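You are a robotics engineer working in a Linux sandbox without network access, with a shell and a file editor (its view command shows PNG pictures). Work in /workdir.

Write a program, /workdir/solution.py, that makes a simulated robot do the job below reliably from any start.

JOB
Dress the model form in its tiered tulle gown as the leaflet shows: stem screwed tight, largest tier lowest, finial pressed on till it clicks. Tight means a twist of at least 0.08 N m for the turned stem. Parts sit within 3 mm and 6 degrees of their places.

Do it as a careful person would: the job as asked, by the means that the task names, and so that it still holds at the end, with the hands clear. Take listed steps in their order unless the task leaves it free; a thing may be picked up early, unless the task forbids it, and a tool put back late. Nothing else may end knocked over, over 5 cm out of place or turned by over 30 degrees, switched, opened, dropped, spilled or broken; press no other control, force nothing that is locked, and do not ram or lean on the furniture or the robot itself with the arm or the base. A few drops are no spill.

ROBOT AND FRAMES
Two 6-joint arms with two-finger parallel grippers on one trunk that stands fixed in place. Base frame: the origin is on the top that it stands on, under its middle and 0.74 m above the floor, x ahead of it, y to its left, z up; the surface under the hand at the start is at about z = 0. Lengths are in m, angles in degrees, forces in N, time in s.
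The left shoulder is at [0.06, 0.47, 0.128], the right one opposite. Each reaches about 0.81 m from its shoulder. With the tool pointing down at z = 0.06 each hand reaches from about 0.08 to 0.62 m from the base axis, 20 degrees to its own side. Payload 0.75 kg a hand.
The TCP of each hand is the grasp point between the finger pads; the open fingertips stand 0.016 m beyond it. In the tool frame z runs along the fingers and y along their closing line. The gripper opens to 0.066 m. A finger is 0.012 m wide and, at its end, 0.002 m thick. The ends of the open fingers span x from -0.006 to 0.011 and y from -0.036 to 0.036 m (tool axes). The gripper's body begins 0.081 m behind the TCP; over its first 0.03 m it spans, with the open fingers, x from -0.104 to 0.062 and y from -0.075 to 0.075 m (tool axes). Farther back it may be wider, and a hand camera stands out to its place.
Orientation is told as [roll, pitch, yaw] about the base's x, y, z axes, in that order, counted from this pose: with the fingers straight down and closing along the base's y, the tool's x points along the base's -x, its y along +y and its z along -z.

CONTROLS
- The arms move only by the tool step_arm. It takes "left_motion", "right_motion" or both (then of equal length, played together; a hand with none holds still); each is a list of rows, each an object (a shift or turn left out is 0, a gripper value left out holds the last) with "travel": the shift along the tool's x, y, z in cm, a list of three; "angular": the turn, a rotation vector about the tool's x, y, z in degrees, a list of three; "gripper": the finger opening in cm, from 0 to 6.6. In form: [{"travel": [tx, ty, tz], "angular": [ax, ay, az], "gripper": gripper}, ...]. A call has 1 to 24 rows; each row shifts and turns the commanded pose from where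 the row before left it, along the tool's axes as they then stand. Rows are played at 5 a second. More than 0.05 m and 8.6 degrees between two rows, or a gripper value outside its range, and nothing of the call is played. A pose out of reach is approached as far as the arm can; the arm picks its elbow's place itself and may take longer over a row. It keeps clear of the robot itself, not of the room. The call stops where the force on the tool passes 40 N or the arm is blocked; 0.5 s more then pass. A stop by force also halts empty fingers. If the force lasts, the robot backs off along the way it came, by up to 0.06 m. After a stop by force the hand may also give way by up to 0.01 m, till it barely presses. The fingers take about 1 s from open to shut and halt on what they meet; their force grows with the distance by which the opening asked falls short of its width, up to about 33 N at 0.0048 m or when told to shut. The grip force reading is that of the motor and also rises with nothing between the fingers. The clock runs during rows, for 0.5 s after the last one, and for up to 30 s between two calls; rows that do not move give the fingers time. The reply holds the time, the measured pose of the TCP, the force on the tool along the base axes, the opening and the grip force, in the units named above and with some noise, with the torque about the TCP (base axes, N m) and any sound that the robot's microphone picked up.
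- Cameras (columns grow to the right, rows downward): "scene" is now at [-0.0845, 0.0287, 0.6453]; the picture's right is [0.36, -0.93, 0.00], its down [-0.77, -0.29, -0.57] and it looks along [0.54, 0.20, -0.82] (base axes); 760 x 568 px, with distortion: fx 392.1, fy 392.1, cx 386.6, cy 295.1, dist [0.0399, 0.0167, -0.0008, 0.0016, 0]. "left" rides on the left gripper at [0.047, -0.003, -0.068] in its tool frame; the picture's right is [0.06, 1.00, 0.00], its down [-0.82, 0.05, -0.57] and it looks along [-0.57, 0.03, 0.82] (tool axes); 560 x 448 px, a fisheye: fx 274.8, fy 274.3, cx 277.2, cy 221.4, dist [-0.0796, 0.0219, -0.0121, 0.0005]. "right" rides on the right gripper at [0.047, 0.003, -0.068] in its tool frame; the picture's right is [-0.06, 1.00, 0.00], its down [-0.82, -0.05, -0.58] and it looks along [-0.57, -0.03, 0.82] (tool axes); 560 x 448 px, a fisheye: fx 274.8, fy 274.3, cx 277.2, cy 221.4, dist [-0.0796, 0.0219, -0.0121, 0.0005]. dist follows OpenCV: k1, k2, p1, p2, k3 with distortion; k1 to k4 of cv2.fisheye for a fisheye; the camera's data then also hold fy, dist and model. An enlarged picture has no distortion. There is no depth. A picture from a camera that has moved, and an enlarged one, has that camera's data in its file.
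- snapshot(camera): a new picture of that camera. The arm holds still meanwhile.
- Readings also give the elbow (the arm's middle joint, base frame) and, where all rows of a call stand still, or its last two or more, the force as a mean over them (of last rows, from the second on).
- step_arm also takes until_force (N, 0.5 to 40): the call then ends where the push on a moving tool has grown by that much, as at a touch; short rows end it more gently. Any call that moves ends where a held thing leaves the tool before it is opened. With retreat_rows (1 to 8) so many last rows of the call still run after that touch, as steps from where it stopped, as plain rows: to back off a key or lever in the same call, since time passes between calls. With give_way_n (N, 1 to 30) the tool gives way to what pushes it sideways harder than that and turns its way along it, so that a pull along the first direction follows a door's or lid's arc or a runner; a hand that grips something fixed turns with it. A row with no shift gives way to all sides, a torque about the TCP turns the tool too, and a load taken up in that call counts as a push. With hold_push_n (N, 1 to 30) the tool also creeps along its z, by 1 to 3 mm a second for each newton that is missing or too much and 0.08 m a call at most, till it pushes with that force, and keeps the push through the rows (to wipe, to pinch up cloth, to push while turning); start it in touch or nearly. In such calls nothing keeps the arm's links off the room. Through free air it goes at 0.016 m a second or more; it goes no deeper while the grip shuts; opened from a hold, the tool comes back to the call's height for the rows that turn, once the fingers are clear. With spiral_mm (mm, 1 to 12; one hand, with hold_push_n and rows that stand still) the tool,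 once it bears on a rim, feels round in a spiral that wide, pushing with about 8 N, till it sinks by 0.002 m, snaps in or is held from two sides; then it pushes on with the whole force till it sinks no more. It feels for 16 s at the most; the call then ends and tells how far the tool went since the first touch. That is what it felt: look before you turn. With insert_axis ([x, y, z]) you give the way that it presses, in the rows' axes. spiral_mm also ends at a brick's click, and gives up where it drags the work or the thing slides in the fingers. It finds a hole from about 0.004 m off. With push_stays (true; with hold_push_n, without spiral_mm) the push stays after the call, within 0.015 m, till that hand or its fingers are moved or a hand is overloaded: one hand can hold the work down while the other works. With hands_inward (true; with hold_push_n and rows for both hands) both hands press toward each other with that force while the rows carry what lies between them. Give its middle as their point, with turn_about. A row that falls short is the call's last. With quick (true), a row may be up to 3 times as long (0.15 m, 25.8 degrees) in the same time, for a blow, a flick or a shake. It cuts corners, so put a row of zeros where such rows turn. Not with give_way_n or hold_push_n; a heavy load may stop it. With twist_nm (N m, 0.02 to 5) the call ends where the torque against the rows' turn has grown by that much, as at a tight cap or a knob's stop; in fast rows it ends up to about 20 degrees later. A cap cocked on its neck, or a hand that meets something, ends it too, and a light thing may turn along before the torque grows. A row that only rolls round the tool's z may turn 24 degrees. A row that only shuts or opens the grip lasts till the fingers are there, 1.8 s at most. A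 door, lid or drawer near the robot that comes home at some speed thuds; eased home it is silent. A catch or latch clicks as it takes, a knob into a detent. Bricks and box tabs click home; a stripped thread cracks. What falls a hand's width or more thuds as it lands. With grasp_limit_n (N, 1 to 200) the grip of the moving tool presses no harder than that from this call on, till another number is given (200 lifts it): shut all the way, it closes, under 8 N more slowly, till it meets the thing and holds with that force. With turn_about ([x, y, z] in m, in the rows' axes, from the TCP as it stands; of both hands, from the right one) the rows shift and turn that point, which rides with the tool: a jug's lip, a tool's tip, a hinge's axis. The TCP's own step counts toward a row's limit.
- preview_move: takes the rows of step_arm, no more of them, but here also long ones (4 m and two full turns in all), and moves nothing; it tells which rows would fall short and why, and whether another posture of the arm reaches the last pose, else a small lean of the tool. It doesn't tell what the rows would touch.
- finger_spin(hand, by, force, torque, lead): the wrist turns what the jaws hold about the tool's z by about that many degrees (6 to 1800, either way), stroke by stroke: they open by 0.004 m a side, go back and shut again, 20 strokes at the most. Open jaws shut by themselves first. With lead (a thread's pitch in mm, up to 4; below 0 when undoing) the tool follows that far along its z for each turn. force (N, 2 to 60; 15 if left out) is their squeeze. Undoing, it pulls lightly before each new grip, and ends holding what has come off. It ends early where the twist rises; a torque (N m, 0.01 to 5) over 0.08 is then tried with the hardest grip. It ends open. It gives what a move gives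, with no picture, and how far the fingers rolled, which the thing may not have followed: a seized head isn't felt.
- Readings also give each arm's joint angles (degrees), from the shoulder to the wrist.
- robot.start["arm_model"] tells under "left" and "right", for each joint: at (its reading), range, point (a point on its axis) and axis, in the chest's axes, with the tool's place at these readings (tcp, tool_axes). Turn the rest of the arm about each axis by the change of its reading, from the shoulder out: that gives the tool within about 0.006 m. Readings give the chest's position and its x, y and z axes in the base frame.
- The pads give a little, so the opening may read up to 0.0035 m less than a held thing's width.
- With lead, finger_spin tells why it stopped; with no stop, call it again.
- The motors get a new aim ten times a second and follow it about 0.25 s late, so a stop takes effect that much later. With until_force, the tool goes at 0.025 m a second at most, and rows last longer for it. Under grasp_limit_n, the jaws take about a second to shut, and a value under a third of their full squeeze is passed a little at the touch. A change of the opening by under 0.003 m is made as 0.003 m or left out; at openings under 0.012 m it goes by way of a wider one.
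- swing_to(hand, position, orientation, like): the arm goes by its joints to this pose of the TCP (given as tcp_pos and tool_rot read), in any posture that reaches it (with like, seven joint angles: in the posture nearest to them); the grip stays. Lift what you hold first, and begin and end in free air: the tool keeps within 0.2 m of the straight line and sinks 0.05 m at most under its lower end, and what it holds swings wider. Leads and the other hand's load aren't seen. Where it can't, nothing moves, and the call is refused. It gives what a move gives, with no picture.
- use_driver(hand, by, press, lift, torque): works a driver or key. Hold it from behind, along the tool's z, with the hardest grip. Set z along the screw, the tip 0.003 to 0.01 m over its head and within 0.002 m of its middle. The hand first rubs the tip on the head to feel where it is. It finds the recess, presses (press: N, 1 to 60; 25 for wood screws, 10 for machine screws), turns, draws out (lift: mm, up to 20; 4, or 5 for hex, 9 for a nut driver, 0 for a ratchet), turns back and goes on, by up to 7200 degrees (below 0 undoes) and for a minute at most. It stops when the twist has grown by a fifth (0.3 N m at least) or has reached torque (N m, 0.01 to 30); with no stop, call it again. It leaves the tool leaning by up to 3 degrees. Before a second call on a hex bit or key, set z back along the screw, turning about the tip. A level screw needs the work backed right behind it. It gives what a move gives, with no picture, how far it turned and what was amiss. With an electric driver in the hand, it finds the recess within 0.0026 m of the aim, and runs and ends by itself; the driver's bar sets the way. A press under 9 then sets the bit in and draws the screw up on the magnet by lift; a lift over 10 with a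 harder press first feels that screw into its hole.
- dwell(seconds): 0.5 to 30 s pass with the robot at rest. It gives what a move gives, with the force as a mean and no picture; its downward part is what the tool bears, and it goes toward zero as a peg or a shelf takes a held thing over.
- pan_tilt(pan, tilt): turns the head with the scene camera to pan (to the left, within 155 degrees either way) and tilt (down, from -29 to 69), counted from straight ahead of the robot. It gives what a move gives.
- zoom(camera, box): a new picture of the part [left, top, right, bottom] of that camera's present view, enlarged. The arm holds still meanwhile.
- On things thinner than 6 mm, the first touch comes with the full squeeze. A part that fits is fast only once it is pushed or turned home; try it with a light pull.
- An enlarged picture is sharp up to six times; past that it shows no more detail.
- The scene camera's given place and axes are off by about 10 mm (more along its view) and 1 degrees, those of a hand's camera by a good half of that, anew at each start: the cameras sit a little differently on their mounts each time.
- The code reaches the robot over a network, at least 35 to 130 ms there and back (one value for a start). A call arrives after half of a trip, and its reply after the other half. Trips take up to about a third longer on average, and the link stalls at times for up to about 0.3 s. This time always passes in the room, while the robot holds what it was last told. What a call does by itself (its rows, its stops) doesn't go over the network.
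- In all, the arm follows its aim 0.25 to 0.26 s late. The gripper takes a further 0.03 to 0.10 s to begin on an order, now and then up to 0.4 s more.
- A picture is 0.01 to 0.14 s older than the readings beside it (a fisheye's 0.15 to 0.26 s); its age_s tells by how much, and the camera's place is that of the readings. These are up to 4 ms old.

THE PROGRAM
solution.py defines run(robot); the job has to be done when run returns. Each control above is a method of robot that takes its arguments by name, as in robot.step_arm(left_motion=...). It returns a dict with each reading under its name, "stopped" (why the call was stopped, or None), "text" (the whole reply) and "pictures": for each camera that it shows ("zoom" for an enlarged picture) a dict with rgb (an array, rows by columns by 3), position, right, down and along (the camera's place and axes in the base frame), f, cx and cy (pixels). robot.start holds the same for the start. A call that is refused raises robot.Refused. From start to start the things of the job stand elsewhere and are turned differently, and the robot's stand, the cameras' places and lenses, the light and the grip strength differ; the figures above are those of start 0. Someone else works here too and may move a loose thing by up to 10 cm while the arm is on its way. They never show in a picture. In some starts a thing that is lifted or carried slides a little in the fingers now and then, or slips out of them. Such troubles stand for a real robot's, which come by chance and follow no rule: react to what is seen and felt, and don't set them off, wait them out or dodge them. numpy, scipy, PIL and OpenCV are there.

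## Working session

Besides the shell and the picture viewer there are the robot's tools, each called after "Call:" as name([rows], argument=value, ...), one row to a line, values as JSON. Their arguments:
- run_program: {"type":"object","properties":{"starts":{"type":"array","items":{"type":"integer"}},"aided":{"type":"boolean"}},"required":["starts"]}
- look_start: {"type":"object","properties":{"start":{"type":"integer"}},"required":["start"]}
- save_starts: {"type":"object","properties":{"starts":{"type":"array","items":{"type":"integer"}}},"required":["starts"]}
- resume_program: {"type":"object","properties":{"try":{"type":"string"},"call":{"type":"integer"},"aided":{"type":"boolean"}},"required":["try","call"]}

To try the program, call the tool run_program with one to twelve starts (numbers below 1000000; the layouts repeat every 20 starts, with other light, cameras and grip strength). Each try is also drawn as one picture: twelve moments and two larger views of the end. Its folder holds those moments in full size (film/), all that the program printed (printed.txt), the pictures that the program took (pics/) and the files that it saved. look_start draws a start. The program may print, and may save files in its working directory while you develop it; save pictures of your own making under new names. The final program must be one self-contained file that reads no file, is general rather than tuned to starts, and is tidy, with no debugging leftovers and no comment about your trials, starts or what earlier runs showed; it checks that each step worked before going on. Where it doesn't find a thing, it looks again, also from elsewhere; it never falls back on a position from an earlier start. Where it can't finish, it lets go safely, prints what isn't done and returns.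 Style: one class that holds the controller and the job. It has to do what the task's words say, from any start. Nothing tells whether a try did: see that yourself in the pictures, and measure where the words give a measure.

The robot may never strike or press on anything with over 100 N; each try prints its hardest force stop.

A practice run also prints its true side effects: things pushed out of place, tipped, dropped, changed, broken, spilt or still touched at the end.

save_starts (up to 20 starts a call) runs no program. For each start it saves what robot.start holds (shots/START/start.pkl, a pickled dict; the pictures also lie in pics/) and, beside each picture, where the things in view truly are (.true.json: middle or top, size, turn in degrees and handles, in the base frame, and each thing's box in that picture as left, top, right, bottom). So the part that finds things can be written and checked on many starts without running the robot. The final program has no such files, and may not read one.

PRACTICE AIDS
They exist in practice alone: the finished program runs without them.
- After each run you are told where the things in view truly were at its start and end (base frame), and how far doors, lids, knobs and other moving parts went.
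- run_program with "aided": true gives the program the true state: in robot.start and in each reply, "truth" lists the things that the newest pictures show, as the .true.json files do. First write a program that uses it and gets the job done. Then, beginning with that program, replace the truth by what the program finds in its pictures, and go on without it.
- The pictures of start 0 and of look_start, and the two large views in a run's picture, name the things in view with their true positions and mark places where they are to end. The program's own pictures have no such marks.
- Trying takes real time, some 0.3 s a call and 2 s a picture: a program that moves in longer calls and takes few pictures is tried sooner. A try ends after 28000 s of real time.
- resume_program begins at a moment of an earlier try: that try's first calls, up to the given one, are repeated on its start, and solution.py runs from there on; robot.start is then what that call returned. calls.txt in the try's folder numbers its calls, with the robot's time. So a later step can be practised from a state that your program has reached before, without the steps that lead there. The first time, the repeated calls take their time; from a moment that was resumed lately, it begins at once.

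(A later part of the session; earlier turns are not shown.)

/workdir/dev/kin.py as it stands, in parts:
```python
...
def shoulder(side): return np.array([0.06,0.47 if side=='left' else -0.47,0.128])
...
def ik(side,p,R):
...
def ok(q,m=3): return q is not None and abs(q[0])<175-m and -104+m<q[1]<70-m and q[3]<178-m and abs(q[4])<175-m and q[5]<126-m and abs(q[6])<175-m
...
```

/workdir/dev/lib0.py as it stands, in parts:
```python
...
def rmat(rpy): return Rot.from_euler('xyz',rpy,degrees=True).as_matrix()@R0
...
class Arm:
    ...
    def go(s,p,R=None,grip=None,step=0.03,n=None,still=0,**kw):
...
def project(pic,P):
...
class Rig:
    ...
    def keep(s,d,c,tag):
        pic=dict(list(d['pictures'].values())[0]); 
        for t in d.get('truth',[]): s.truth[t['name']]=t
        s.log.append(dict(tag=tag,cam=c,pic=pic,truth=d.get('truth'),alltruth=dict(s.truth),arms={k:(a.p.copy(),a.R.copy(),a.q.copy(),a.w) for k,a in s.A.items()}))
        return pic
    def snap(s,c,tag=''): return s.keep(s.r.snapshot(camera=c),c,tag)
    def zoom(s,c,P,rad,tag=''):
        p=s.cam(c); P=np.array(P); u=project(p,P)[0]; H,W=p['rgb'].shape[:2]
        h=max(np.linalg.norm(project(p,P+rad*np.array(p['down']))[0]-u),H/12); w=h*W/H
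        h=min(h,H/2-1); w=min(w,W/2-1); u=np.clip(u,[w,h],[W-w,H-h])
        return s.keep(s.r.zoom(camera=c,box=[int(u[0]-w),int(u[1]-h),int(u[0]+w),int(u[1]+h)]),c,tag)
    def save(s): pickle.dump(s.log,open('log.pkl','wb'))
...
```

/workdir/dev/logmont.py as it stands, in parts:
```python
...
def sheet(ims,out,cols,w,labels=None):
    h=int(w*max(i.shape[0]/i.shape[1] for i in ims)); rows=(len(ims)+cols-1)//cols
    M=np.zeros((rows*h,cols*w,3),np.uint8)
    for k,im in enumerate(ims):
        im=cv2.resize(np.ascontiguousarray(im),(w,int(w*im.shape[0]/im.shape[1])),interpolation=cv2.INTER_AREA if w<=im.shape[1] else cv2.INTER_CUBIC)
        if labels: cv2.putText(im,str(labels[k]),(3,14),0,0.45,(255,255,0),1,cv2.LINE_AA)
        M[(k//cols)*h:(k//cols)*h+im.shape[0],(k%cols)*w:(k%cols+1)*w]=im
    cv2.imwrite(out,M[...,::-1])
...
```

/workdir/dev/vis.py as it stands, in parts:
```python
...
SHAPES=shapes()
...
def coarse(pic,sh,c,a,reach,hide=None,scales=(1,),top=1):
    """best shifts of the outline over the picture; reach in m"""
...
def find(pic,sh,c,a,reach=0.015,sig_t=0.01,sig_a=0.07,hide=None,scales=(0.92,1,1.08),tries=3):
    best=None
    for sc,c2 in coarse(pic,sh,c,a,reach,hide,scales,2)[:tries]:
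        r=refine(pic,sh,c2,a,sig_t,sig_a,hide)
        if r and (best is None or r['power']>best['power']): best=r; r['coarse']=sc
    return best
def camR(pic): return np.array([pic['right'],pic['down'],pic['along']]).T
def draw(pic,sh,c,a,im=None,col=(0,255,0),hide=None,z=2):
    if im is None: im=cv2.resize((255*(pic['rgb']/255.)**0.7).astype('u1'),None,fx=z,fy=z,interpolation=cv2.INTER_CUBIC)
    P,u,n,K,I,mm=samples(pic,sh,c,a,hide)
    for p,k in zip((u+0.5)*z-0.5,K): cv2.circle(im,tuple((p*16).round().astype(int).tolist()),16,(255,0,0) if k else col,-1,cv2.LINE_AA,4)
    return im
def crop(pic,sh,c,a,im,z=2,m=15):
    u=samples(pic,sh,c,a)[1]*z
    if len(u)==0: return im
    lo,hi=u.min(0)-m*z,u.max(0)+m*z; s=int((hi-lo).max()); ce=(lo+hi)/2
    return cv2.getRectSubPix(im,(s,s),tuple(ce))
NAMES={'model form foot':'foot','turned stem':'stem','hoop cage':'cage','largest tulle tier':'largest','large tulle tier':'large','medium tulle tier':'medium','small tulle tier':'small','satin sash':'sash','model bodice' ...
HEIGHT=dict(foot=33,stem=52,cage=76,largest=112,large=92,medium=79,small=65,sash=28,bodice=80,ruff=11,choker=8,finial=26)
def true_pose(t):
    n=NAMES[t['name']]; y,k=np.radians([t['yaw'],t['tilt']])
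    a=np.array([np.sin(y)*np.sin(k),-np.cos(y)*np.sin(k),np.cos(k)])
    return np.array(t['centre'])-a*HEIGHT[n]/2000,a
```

View /workdir/view/a.png

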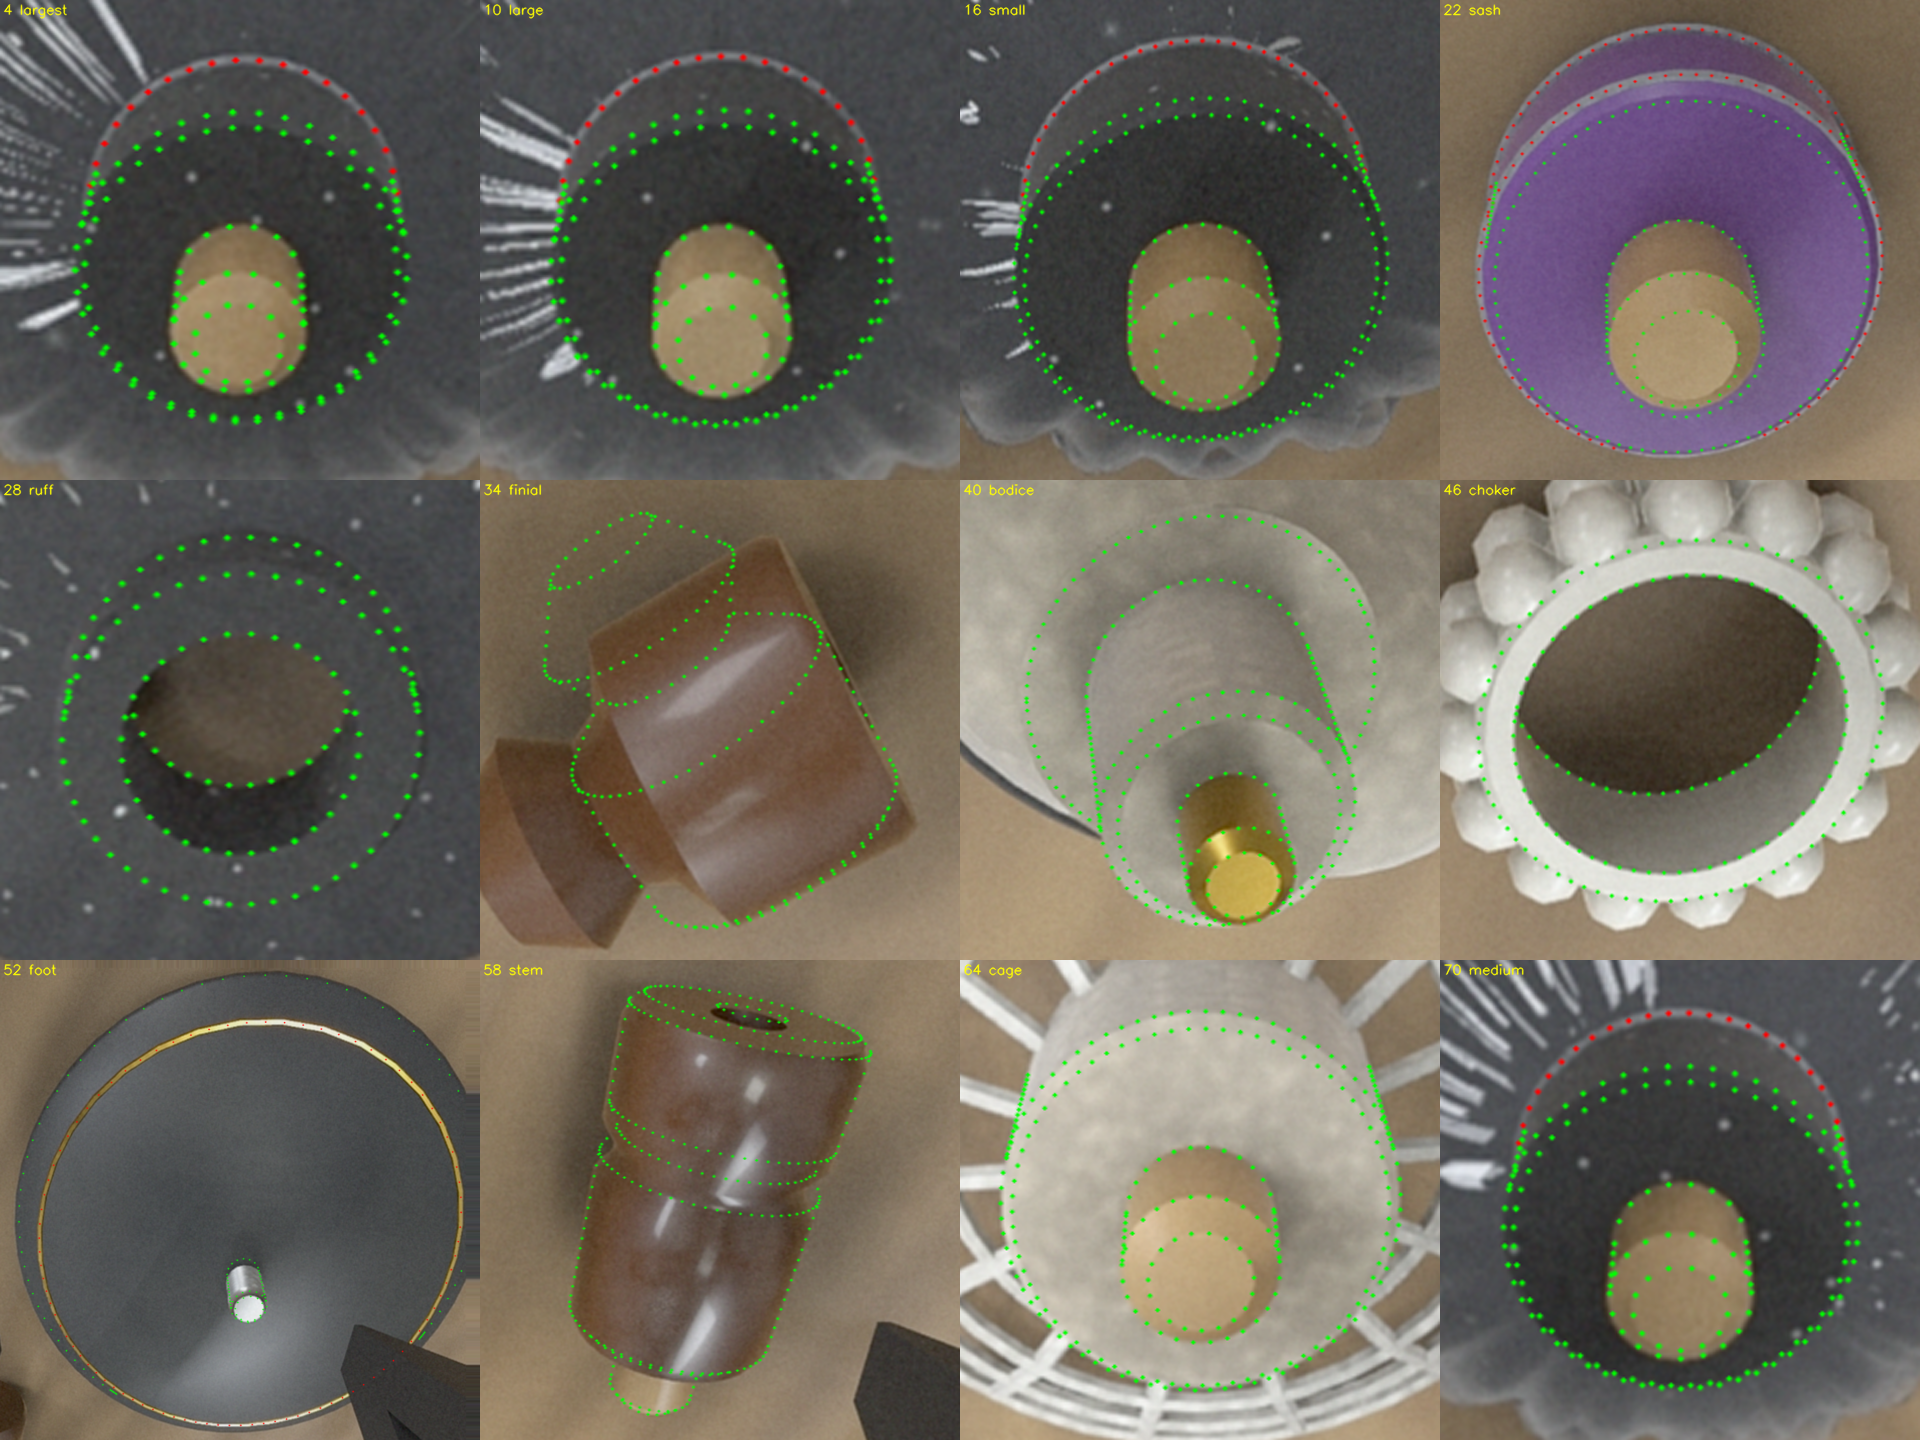

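```bash
cd /workdir && cat > dev/e4.py <<'EOF'
import sys; sys.path.insert(0,'/workdir/dev')
from lib0 import *
import kin
from vis import NAMES
def run(robot):
    G=Rig(robot); rng=np.random.default_rng(int(robot.start['left_tcp_pos'][0]*1e4))
    G.A['left'].go([0.25,0.7,0.3],rmat([0,0,0])); G.A['right'].go([0.35,-0.45,0.25],rmat([0,0,0]))
    G.snap('scene'); T0={n:t for n,t in G.truth.items() if n in NAMES}
    for n,t in T0.items(): G.zoom('scene',np.r_[t['centre'][:2],t['foot_top_z'][1]-0.015],0.06,n)
    for side,N in (('left',36),('right',12)):
        a=G.A[side]; sh=kin.shoulder(side); done=0
        a.go(np.r_[0.3,0.3*np.sign(sh[1]),0.22])
        while done<N:
            n=rng.choice(list(T0)); t=T0[n]; c=np.r_[t['centre'][:2],t['foot_top_z'][1]]
            az=np.degrees(np.arctan2(c[1]-sh[1],c[0]-sh[0]))
            tilt=rng.normal(0,0.25,3)*[1,1,0]*(rng.random()<0.6)
            R=Rot.from_rotvec(tilt).as_matrix()@rmat([0,0,az+rng.uniform(-100,100)])
            p=c-R[:,2]*rng.choice([0.04,0.06,0.1,0.15,0.25])+rng.normal(0,0.015,3)*[1,1,0]
            need=max([u['foot_top_z'][1]+0.045 for u in T0.values() if np.linalg.norm(np.array(u['centre'][:2])-p[:2])<0.06+u['size'][0]/2]+[0.05])
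            up=np.r_[p[:2],max(p[2],0.17)]
            if p[2]<need or p[0]>0.44 or np.linalg.norm(p[:2]-sh[:2])<0.22 or np.linalg.norm(p[:2])<0.2 or not kin.ok(kin.ik(side,up,R),5) or not kin.ok(kin.ik(side,up+[0,0,0.015],R),5) or not kin.ok(kin.ik(side,p,R),5): continue
            if kin.ik(side,p,R)[5]<25: continue
            u0=np.r_[a.cp[:2],max(a.cp[2],0.17)]; dv=Rot.from_matrix(a.cR.T@R).as_rotvec()
            if abs(kin.ik(side,up,R)[6]-a.q[6])>150 or not all(kin.ok(kin.ik(side,u0+(up-u0)*s,a.cR@Rot.from_rotvec(dv*s).as_matrix()),4) and np.linalg.norm((u0+(up-u0)*s-sh)[:2])>0.2 for s in np.linspace(0,1,9)): continue
            a.go(u0); a.go(up,R); a.go(p,R,still=3); done+=1
            cam=G.cam(side); k=0
            for m in [n]+sorted([m for m in T0 if m!=n],key=lambda m:np.linalg.norm(np.array(T0[m]['centre'])-p)):
                u=T0[m]; P=np.r_[u['centre'][:2],u['foot_top_z'][1]-min(0.015,u['foot_top_z'][1]/2)]; px=project(cam,P)[0]; dist=np.linalg.norm(P-cam['position'])
                if (m==n or (abs(px[0]-280)<170 and 40<px[1]<170)) and dist<0.4 and k<3:
                    G.zoom(side,P,(0.065 if 'foot' in m else 0.035 if 'stem' in m else 0.025)+0.008+0.07*dist,m); k+=1
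        a.go(np.r_[a.cp[:2],max(a.cp[2],0.17)]); a.go([0.3,0.3*np.sign(sh[1]),0.22],rmat([0,0,0]))
        for w in (0.066,0.04,0.02,0.0):
            a.go(a.cp,grip=w,still=5); G.keep(robot.zoom(camera=side,box=[150,130,410,300]),side,'fingers')
        a.go([0.3,0.55*np.sign(sh[1]),0.25],grip=0.066)
    G.save()
EOF
cp dev/e4.py solution.py
```

```text
(no output)
```

Call:
run_program(starts=[0,10,14], aided=true)

```text
start 0: the program ran to its end; ended at 299 s after 259 calls; force stops 0; side effects: none; picture: runs/007_start0/film.png
truly, at the start (base frame, m): model form foot middle [0.288, 0.11, 0.017], turned -93.0 degrees; hoop cage middle [0.185, -0.145, 0.038], turned 103.0 degrees; largest tulle tier middle [0.391, 0.477, 0.056], turned -140.0 degrees; large tulle tier middle [0.442, 0.234, 0.046], turned 90.0 degrees; medium tulle tier middle [0.421, -0.079, 0.04], turned -79.0 degrees; small tulle tier middle [0.444, 0.072, 0.033], turned 84.0 degrees; satin sash middle [0.279, 0.29, 0.014], turned 141.0 degrees; model bodice middle [0.134, 0.168, 0.04], turned 169.0 degrees; neck ruff middle [0.18, 0.36, 0.006], turned 26.0 degrees; pearl choker middle [0.125, 0.066, 0.004], turned -38.0 degrees; turned stem middle [0.263, 0.007, 0.014], turned 19.0 degrees; neck finial middle [0.199, 0.258, 0.01], turned -110.0 degrees; feed block middle [0.445, -0.5, 0.027], turned -90.0 degrees; rubber buffer middle [0.295, -0.418, 0.007], turned -90.0 degrees; thumb nut middle [0.445, -0.595, 0.008], turned 90.0 degrees; fluter yoke middle [0.39, -0.325, 0.014], turned -90.0 degrees
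truly, at the end (base frame, m): model form foot middle [0.288, 0.11, 0.017], turned -93.0 degrees; hoop cage middle [0.185, -0.145, 0.038], turned 103.0 degrees; largest tulle tier middle [0.391, 0.477, 0.056], turned -140.0 degrees; large tulle tier middle [0.442, 0.234, 0.046], turned 90.0 degrees; medium tulle tier middle [0.421, -0.079, 0.04], turned -79.0 degrees; small tulle tier middle [0.444, 0.072, 0.033], turned 84.0 degrees; satin sash middle [0.279, 0.29, 0.014], turned 141.0 degrees; model bodice middle [0.134, 0.168, 0.04], turned 169.0 degrees; neck ruff middle [0.18, 0.36, 0.006], turned 26.0 degrees; pearl choker middle [0.125, 0.066, 0.004], turned -38.0 degrees; turned stem middle [0.263, 0.007, 0.014], turned 19.0 degrees; neck finial middle [0.199, 0.258, 0.01], turned -110.0 degrees; chalk cartridge middle [0.395, 0.635, 0.022], turned 90.0 degrees; feed block middle [0.445, -0.5, 0.027], turned -90.0 degrees; rubber buffer middle [0.295, -0.418, 0.007], turned -90.0 degrees; half bearing middle [0.22, -0.418, 0.008], turned -90.0 degrees

start 10: the program ran to its end; ended at 277 s after 271 calls; force stops 0; side effects: none; picture: runs/007_start10/film.png
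truly, at the start (base frame, m): model form foot middle [0.3, 0.095, 0.017], turned -90.0 degrees; hoop cage middle [0.184, -0.12, 0.038], turned 45.0 degrees; largest tulle tier middle [0.407, 0.466, 0.056], turned 72.0 degrees; large tulle tier middle [0.44, 0.255, 0.046], turned 90.0 degrees; medium tulle tier middle [0.385, -0.106, 0.04], turned -101.0 degrees; small tulle tier middle [0.445, 0.079, 0.033], turned 34.0 degrees; satin sash middle [0.159, 0.009, 0.014], turned 179.0 degrees; model bodice middle [0.201, 0.265, 0.04], turned 164.0 degrees; neck ruff middle [0.293, 0.27, 0.006], turned -167.0 degrees; pearl choker middle [0.163, 0.155, 0.004], turned 90.0 degrees; turned stem middle [0.104, 0.083, 0.014], turned 177.0 degrees; neck finial middle [0.183, 0.323, 0.01], turned -37.0 degrees; feed block middle [0.445, -0.5, 0.027], turned -90.0 degrees; rubber buffer middle [0.295, -0.418, 0.007], turned -90.0 degrees; thumb nut middle [0.445, -0.595, 0.008], turned 90.0 degrees; fluter yoke middle [0.39, -0.325, 0.014], turned -90.0 degrees
truly, at the end (base frame, m): model form foot middle [0.3, 0.095, 0.017], turned -90.0 degrees; hoop cage middle [0.184, -0.12, 0.038], turned 45.0 degrees; largest tulle tier middle [0.407, 0.466, 0.056], turned 72.0 degrees; large tulle tier middle [0.44, 0.255, 0.046], turned 90.0 degrees; medium tulle tier middle [0.385, -0.106, 0.04], turned -101.0 degrees; small tulle tier middle [0.445, 0.079, 0.033], turned 34.0 degrees; satin sash middle [0.159, 0.009, 0.014], turned 179.0 degrees; model bodice middle [0.201, 0.265, 0.04], turned 164.0 degrees; neck ruff middle [0.293, 0.27, 0.006], turned -167.0 degrees; pearl choker middle [0.163, 0.155, 0.004], turned 90.0 degrees; turned stem middle [0.104, 0.083, 0.014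], turned 177.0 degrees; neck finial middle [0.183, 0.323, 0.01], turned -37.0 degrees; chalk cartridge middle [0.395, 0.635, 0.022], turned 90.0 degrees; feed block middle [0.445, -0.5, 0.027], turned -90.0 degrees; rubber buffer middle [0.295, -0.418, 0.007], turned -90.0 degrees; chalk puffer middle [0.315, 0.709, 0.022], turned -90.0 degrees

start 14: the program ran to its end; ended at 289 s after 258 calls; force stops 0; side effects: none; picture: runs/007_start14/film.png
truly, at the start (base frame, m): model form foot middle [0.338, 0.088, 0.017], turned -85.0 degrees; hoop cage middle [0.186, -0.087, 0.038], turned 155.0 degrees; largest tulle tier middle [0.416, 0.479, 0.056], turned 87.0 degrees; large tulle tier middle [0.417, 0.267, 0.046], turned 164.0 degrees; medium tulle tier middle [0.412, -0.088, 0.04], turned 30.0 degrees; small tulle tier middle [0.465, 0.08, 0.033], turned 90.0 degrees; satin sash middle [0.15, 0.241, 0.014], turned 4.0 degrees; model bodice middle [0.072, 0.225, 0.04], turned 20.0 degrees; neck ruff middle [0.021, 0.321, 0.006], turned -108.0 degrees; pearl choker middle [0.137, 0.045, 0.004], turned 9.0 degrees; turned stem middle [0.226, 0.201, 0.014], turned 107.0 degrees; neck finial middle [0.281, 0.302, 0.01], turned -177.0 degrees; feed block middle [0.445, -0.5, 0.027], turned -90.0 degrees; rubber buffer middle [0.295, -0.418, 0.007], turned -90.0 degrees; thumb nut middle [0.445, -0.595, 0.008], turned 90.0 degrees; fluter yoke middle [0.39, -0.325, 0.014], turned -90.0 degrees
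truly, at the end (base frame, m): model form foot middle [0.338, 0.088, 0.017], turned -85.0 degrees; hoop cage middle [0.188, -0.158, 0.038], turned 155.0 degrees; largest tulle tier middle [0.416, 0.479, 0.056], turned 87.0 degrees; large tulle tier middle [0.417, 0.267, 0.046], turned 164.0 degrees; medium tulle tier middle [0.412, -0.088, 0.04], turned 30.0 degrees; small tulle tier middle [0.465, 0.08, 0.033], turned 90.0 degrees; satin sash middle [0.15, 0.241, 0.014], turned 4.0 degrees; model bodice middle [0.072, 0.225, 0.04], turned 20.0 degrees; neck ruff middle [0.021, 0.321, 0.006], turned -108.0 degrees; pearl choker middle [0.137, 0.045, 0.004], turned 9.0 degrees; turned stem middle [0.226, 0.201, 0.014], turned 107.0 degrees; neck finial middle [0.281, 0.302, 0.01], turned -177.0 degrees; chalk cartridge middle [0.395, 0.635, 0.022], turned 90.0 degrees; feed block middle [0.445, -0.5, 0.027], turned -90.0 degrees; rubber buffer middle [0.295, -0.418, 0.007], turned -90.0 degrees; half bearing middle [0.22, -0.418, 0.008], turned -90.0 degrees
```

```bash
ls -la /workdir/runs/*/log.pkl; df -h /workdir | tail -1
```

```text
-rw-r--r-- 1 agent agent  79049008 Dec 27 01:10 /workdir/runs/004_start0/log.pkl
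-rw-r--r-- 1 agent agent  79049404 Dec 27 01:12 /workdir/runs/005_start0/log.pkl
-rw-r--r-- 1 agent agent  54867991 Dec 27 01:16 /workdir/runs/006_start0/log.pkl
-rw-r--r-- 1 agent agent  96195743 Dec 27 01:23 /workdir/runs/007_start0/log.pkl
-rw-r--r-- 1 agent agent 107525749 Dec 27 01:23 /workdir/runs/007_start10/log.pkl
-rw-r--r-- 1 agent agent  95251324 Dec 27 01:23 /workdir/runs/007_start14/log.pkl
/dev/vda        252G  2.2G   79G   3% /
```

```bash
cd /workdir && rm runs/004_start0/log.pkl && cat > dev/t2.py <<'EOF'
import pickle,sys,time
import vis
from vis import *; from logmont import sheet
from scipy.optimize import least_squares
from scipy.sparse import lil_matrix
np.set_printoptions(precision=2, suppress=True, linewidth=200)
items=[]
for f in ('005_start0','007_start0','007_start10','007_start14'):
  L=pickle.load(open(f'/workdir/runs/{f}/log.pkl','rb'))
  for i,e in enumerate(L):
    pic=e['pic']
    if 'model' in pic or e['tag'] not in NAMES: continue
    t=e['alltruth'][e['tag']]; n=NAMES[e['tag']]; sh=SHAPES[n]; c,a=true_pose(t); R=camR(pic)
    if t['tilt']:
        best=[]
        for y in np.radians(np.arange(0,360,15)):
            a=np.array([np.cos(y),np.sin(y),0]); c=t['centre']-a*HEIGHT[n]/2000
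            r=coarse(pic,sh,R.T@(c-pic['position']),R.T@a,0.025)
            if r: best.append((r[0][0],r[0][1],R.T@a))
        best.sort(key=lambda t:-t[0]); rs=[find(pic,sh,b[1],b[2],0.004,sig_a=0.12) for b in best[:4]]; rs=[r for r in rs if r]
        r=max(rs,key=lambda r:r['power']) if rs else None
    else:
        r=find(pic,sh,R.T@(c-pic['position']),R.T@a,0.03,sig_a=0.1 if e['cam']!='scene' else 0.02)
    for k in [k for k in pic if k=='tone' or isinstance(k,tuple)]: del pic[k]
    if r: items.append(dict(run=f,i=i,name=n,cam=e['cam'],pic=pic,r=r,truth=t,arms=e['arms']))
pickle.dump(items,open('/workdir/dev/items.pkl','wb'))
for n in SHAPES: print(n,np.sort([it['r']['power'] for it in items if it['name']==n]))
sel=[it for n in('finial','stem','foot') for it in sorted([it for it in items if it['name']==n and it['cam']!='scene'],key=lambda it:-it['r']['power']*it['r']['n'])[:3]]
sheet([crop(it['pic'],SHAPES[it['name']],it['r']['c'],it['r']['a'],draw(it['pic'],SHAPES[it['name']],it['r']['c'],it['r']['a'])) for it in sel],'/workdir/view/a.png',3,520)
EOF
cd dev; time python3 t2.py
```

```text
Traceback (most recent call last):
  File "/workdir/dev/t2.py", line 23, in <module>
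    r=find(pic,sh,R.T@(c-pic['position']),R.T@a,0.03,sig_a=0.1 if e['cam']!='scene' else 0.02)
  File "/workdir/dev/vis.py", line 134, in find
    for sc,c2 in coarse(pic,sh,c,a,reach,hide,scales,2)[:tries]:
                 ~~~~~~^^^^^^^^^^^^^^^^^^^^^^^^^^^^^^^^
  File "/workdir/dev/vis.py", line 95, in coarse
    sm=cv2.GaussianBlur(cv2.resize(tone,None,fx=k,fy=k,interpolation=cv2.INTER_AREA),(0,0),0.8)
                        ~~~~~~~~~~^^^^^^^^^^^^^^^^^^^^^^^^^^^^^^^^^^^^^^^^^^^^^^^^^^
cv2.error: OpenCV(4.12.0) /io/opencv/modules/imgproc/src/resize.cpp:4211: error: (-215:Assertion failed) inv_scale_x > 0 in function 'resize'


real	0m8.750s
user	0m8.656s
sys	0m0.402s
```

View /workdir/view/a.png

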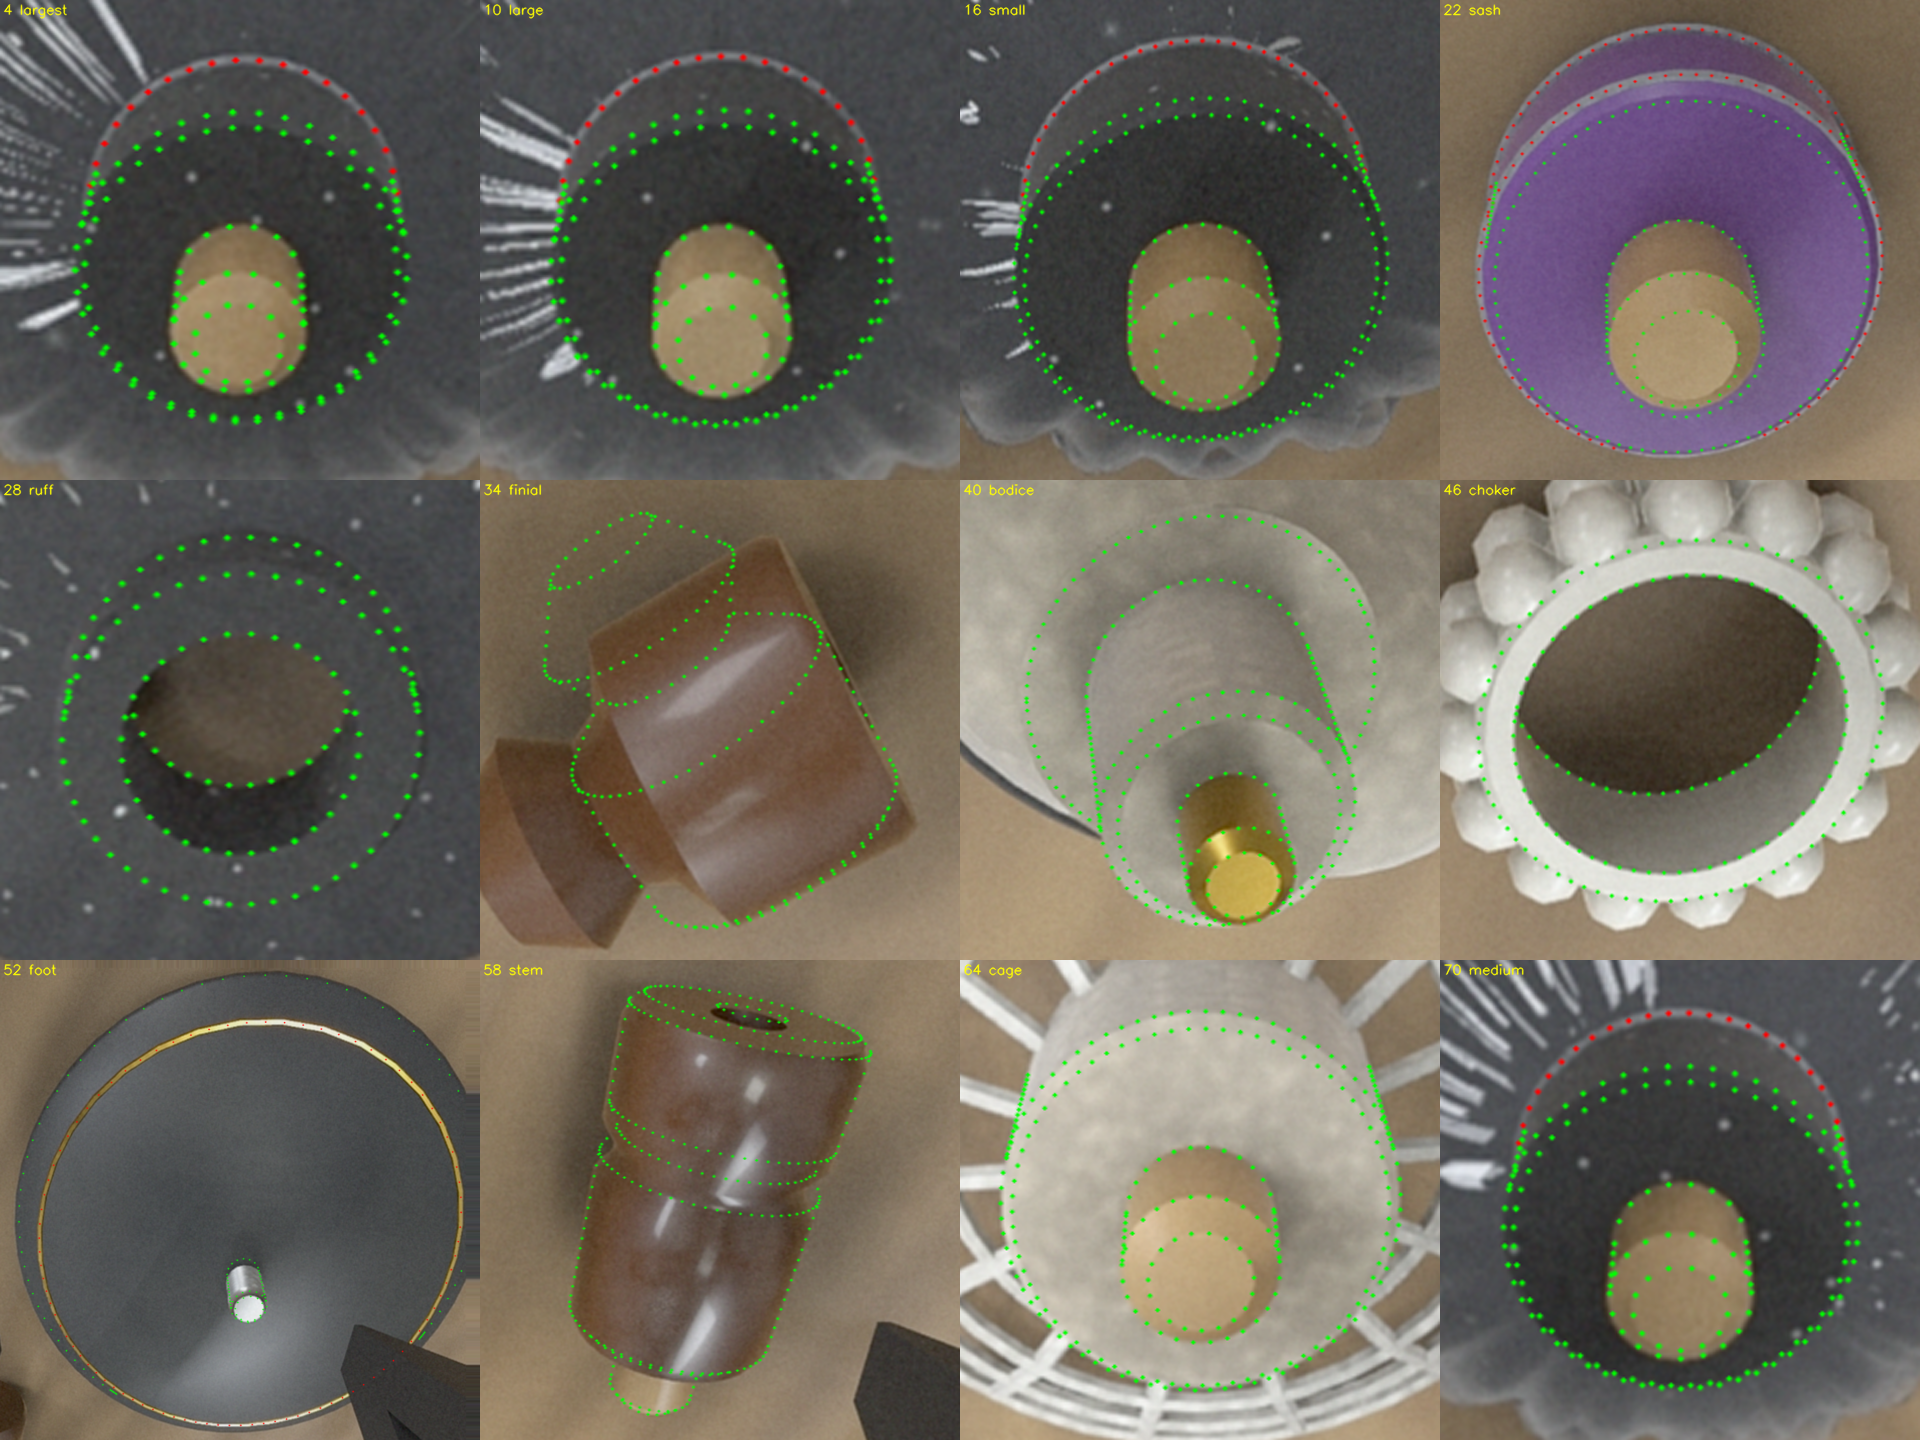

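```bash
cd /workdir/dev && sed -i "s/    if t\['tilt'\]:/    if (R.T@(c-pic['position']))[2]<0.04 or not (abs(pix(pic,R.T@(c+a*sh['pivot']\/1000-pic['position']))-280)<400).all(): print('skip',f,i,n); continue\n    if t['tilt']:/" t2.py && rm ../view/a.png; time python3 t2.py
```

```text
skip 007_start0 16 largest
skip 007_start0 29 cage
skip 007_start14 28 largest
skip 007_start14 47 largest
largest [0.47 0.48 0.5  0.5  0.5  0.53 0.54 0.58 0.59 0.59 0.6  0.6  0.6  0.61 0.62 0.62 0.63 0.64 0.64]
large [0.21 0.23 0.46 0.52 0.53 0.53 0.53 0.54 0.55 0.55 0.55 0.55 0.55 0.56 0.57 0.57 0.58 0.6  0.6  0.6  0.6  0.61 0.61 0.62 0.62 0.69]
medium [0.47 0.49 0.5  0.52 0.52 0.52 0.53 0.53 0.53 0.54 0.54 0.54 0.55 0.55 0.58 0.59 0.6  0.61 0.61 0.62 0.62 0.62]
small [0.49 0.51 0.52 0.52 0.54 0.55 0.55 0.57 0.58 0.6  0.62 0.62 0.62 0.63 0.65 0.65 0.66]
cage [0.42 0.43 0.44 0.44 0.45 0.45 0.49 0.49 0.49 0.49 0.5  0.5  0.51 0.51 0.51 0.52 0.53 0.53 0.53 0.55 0.57 0.58 0.58 0.58 0.59]
sash [0.12 0.13 0.33 0.33 0.37 0.37 0.38 0.39 0.42 0.43 0.44 0.44 0.44 0.45 0.45 0.46 0.49 0.49 0.49 0.49 0.5  0.5  0.5  0.51 0.51 0.51 0.52 0.52 0.52 0.53 0.55 0.55]
foot [0.29 0.33 0.34 0.38 0.39 0.41 0.42 0.43 0.45 0.45 0.46 0.46 0.46 0.48 0.48 0.49 0.49 0.5  0.51 0.51 0.51 0.51 0.52 0.52 0.53 0.54 0.54 0.54 0.55 0.55 0.56 0.57 0.57 0.58 0.58 0.58 0.61 0.62 0.63
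 0.63 0.64 0.71]
stem [0.11 0.12 0.15 0.16 0.16 0.17 0.17 0.17 0.18 0.18 0.19 0.2  0.21 0.21 0.21 0.21 0.22 0.25 0.25 0.32 0.38 0.38 0.4  0.4  0.41 0.42 0.43 0.43 0.44 0.44 0.44 0.46 0.48 0.56]
bodice [0.18 0.24 0.35 0.38 0.39 0.39 0.4  0.4  0.41 0.41 0.41 0.42 0.42 0.42 0.43 0.43 0.44 0.45 0.45 0.45 0.45 0.46 0.47 0.48 0.57]
ruff [0.19 0.23 0.37 0.39 0.4  0.4  0.4  0.43 0.44 0.45 0.45 0.46 0.46 0.47 0.48 0.48 0.48 0.48 0.48 0.52 0.53 0.54 0.55 0.57 0.63 0.71 0.71]
choker [0.48 0.49 0.5  0.51 0.52 0.57 0.57 0.57 0.58 0.58 0.59 0.59 0.59 0.59 0.6  0.61 0.62 0.62 0.62 0.62 0.63 0.64 0.65 0.66 0.66 0.66 0.67]
finial [0.11 0.21 0.22 0.22 0.23 0.24 0.24 0.25 0.25 0.27 0.27 0.27 0.27 0.28 0.33 0.34 0.38 0.41 0.44 0.46 0.47 0.47 0.48 0.49 0.5  0.51 0.53 0.54 0.54 0.57 0.6  0.62 0.63 0.63 0.63]
real	0m45.336s
user	0m44.228s
sys	0m2.331s
```

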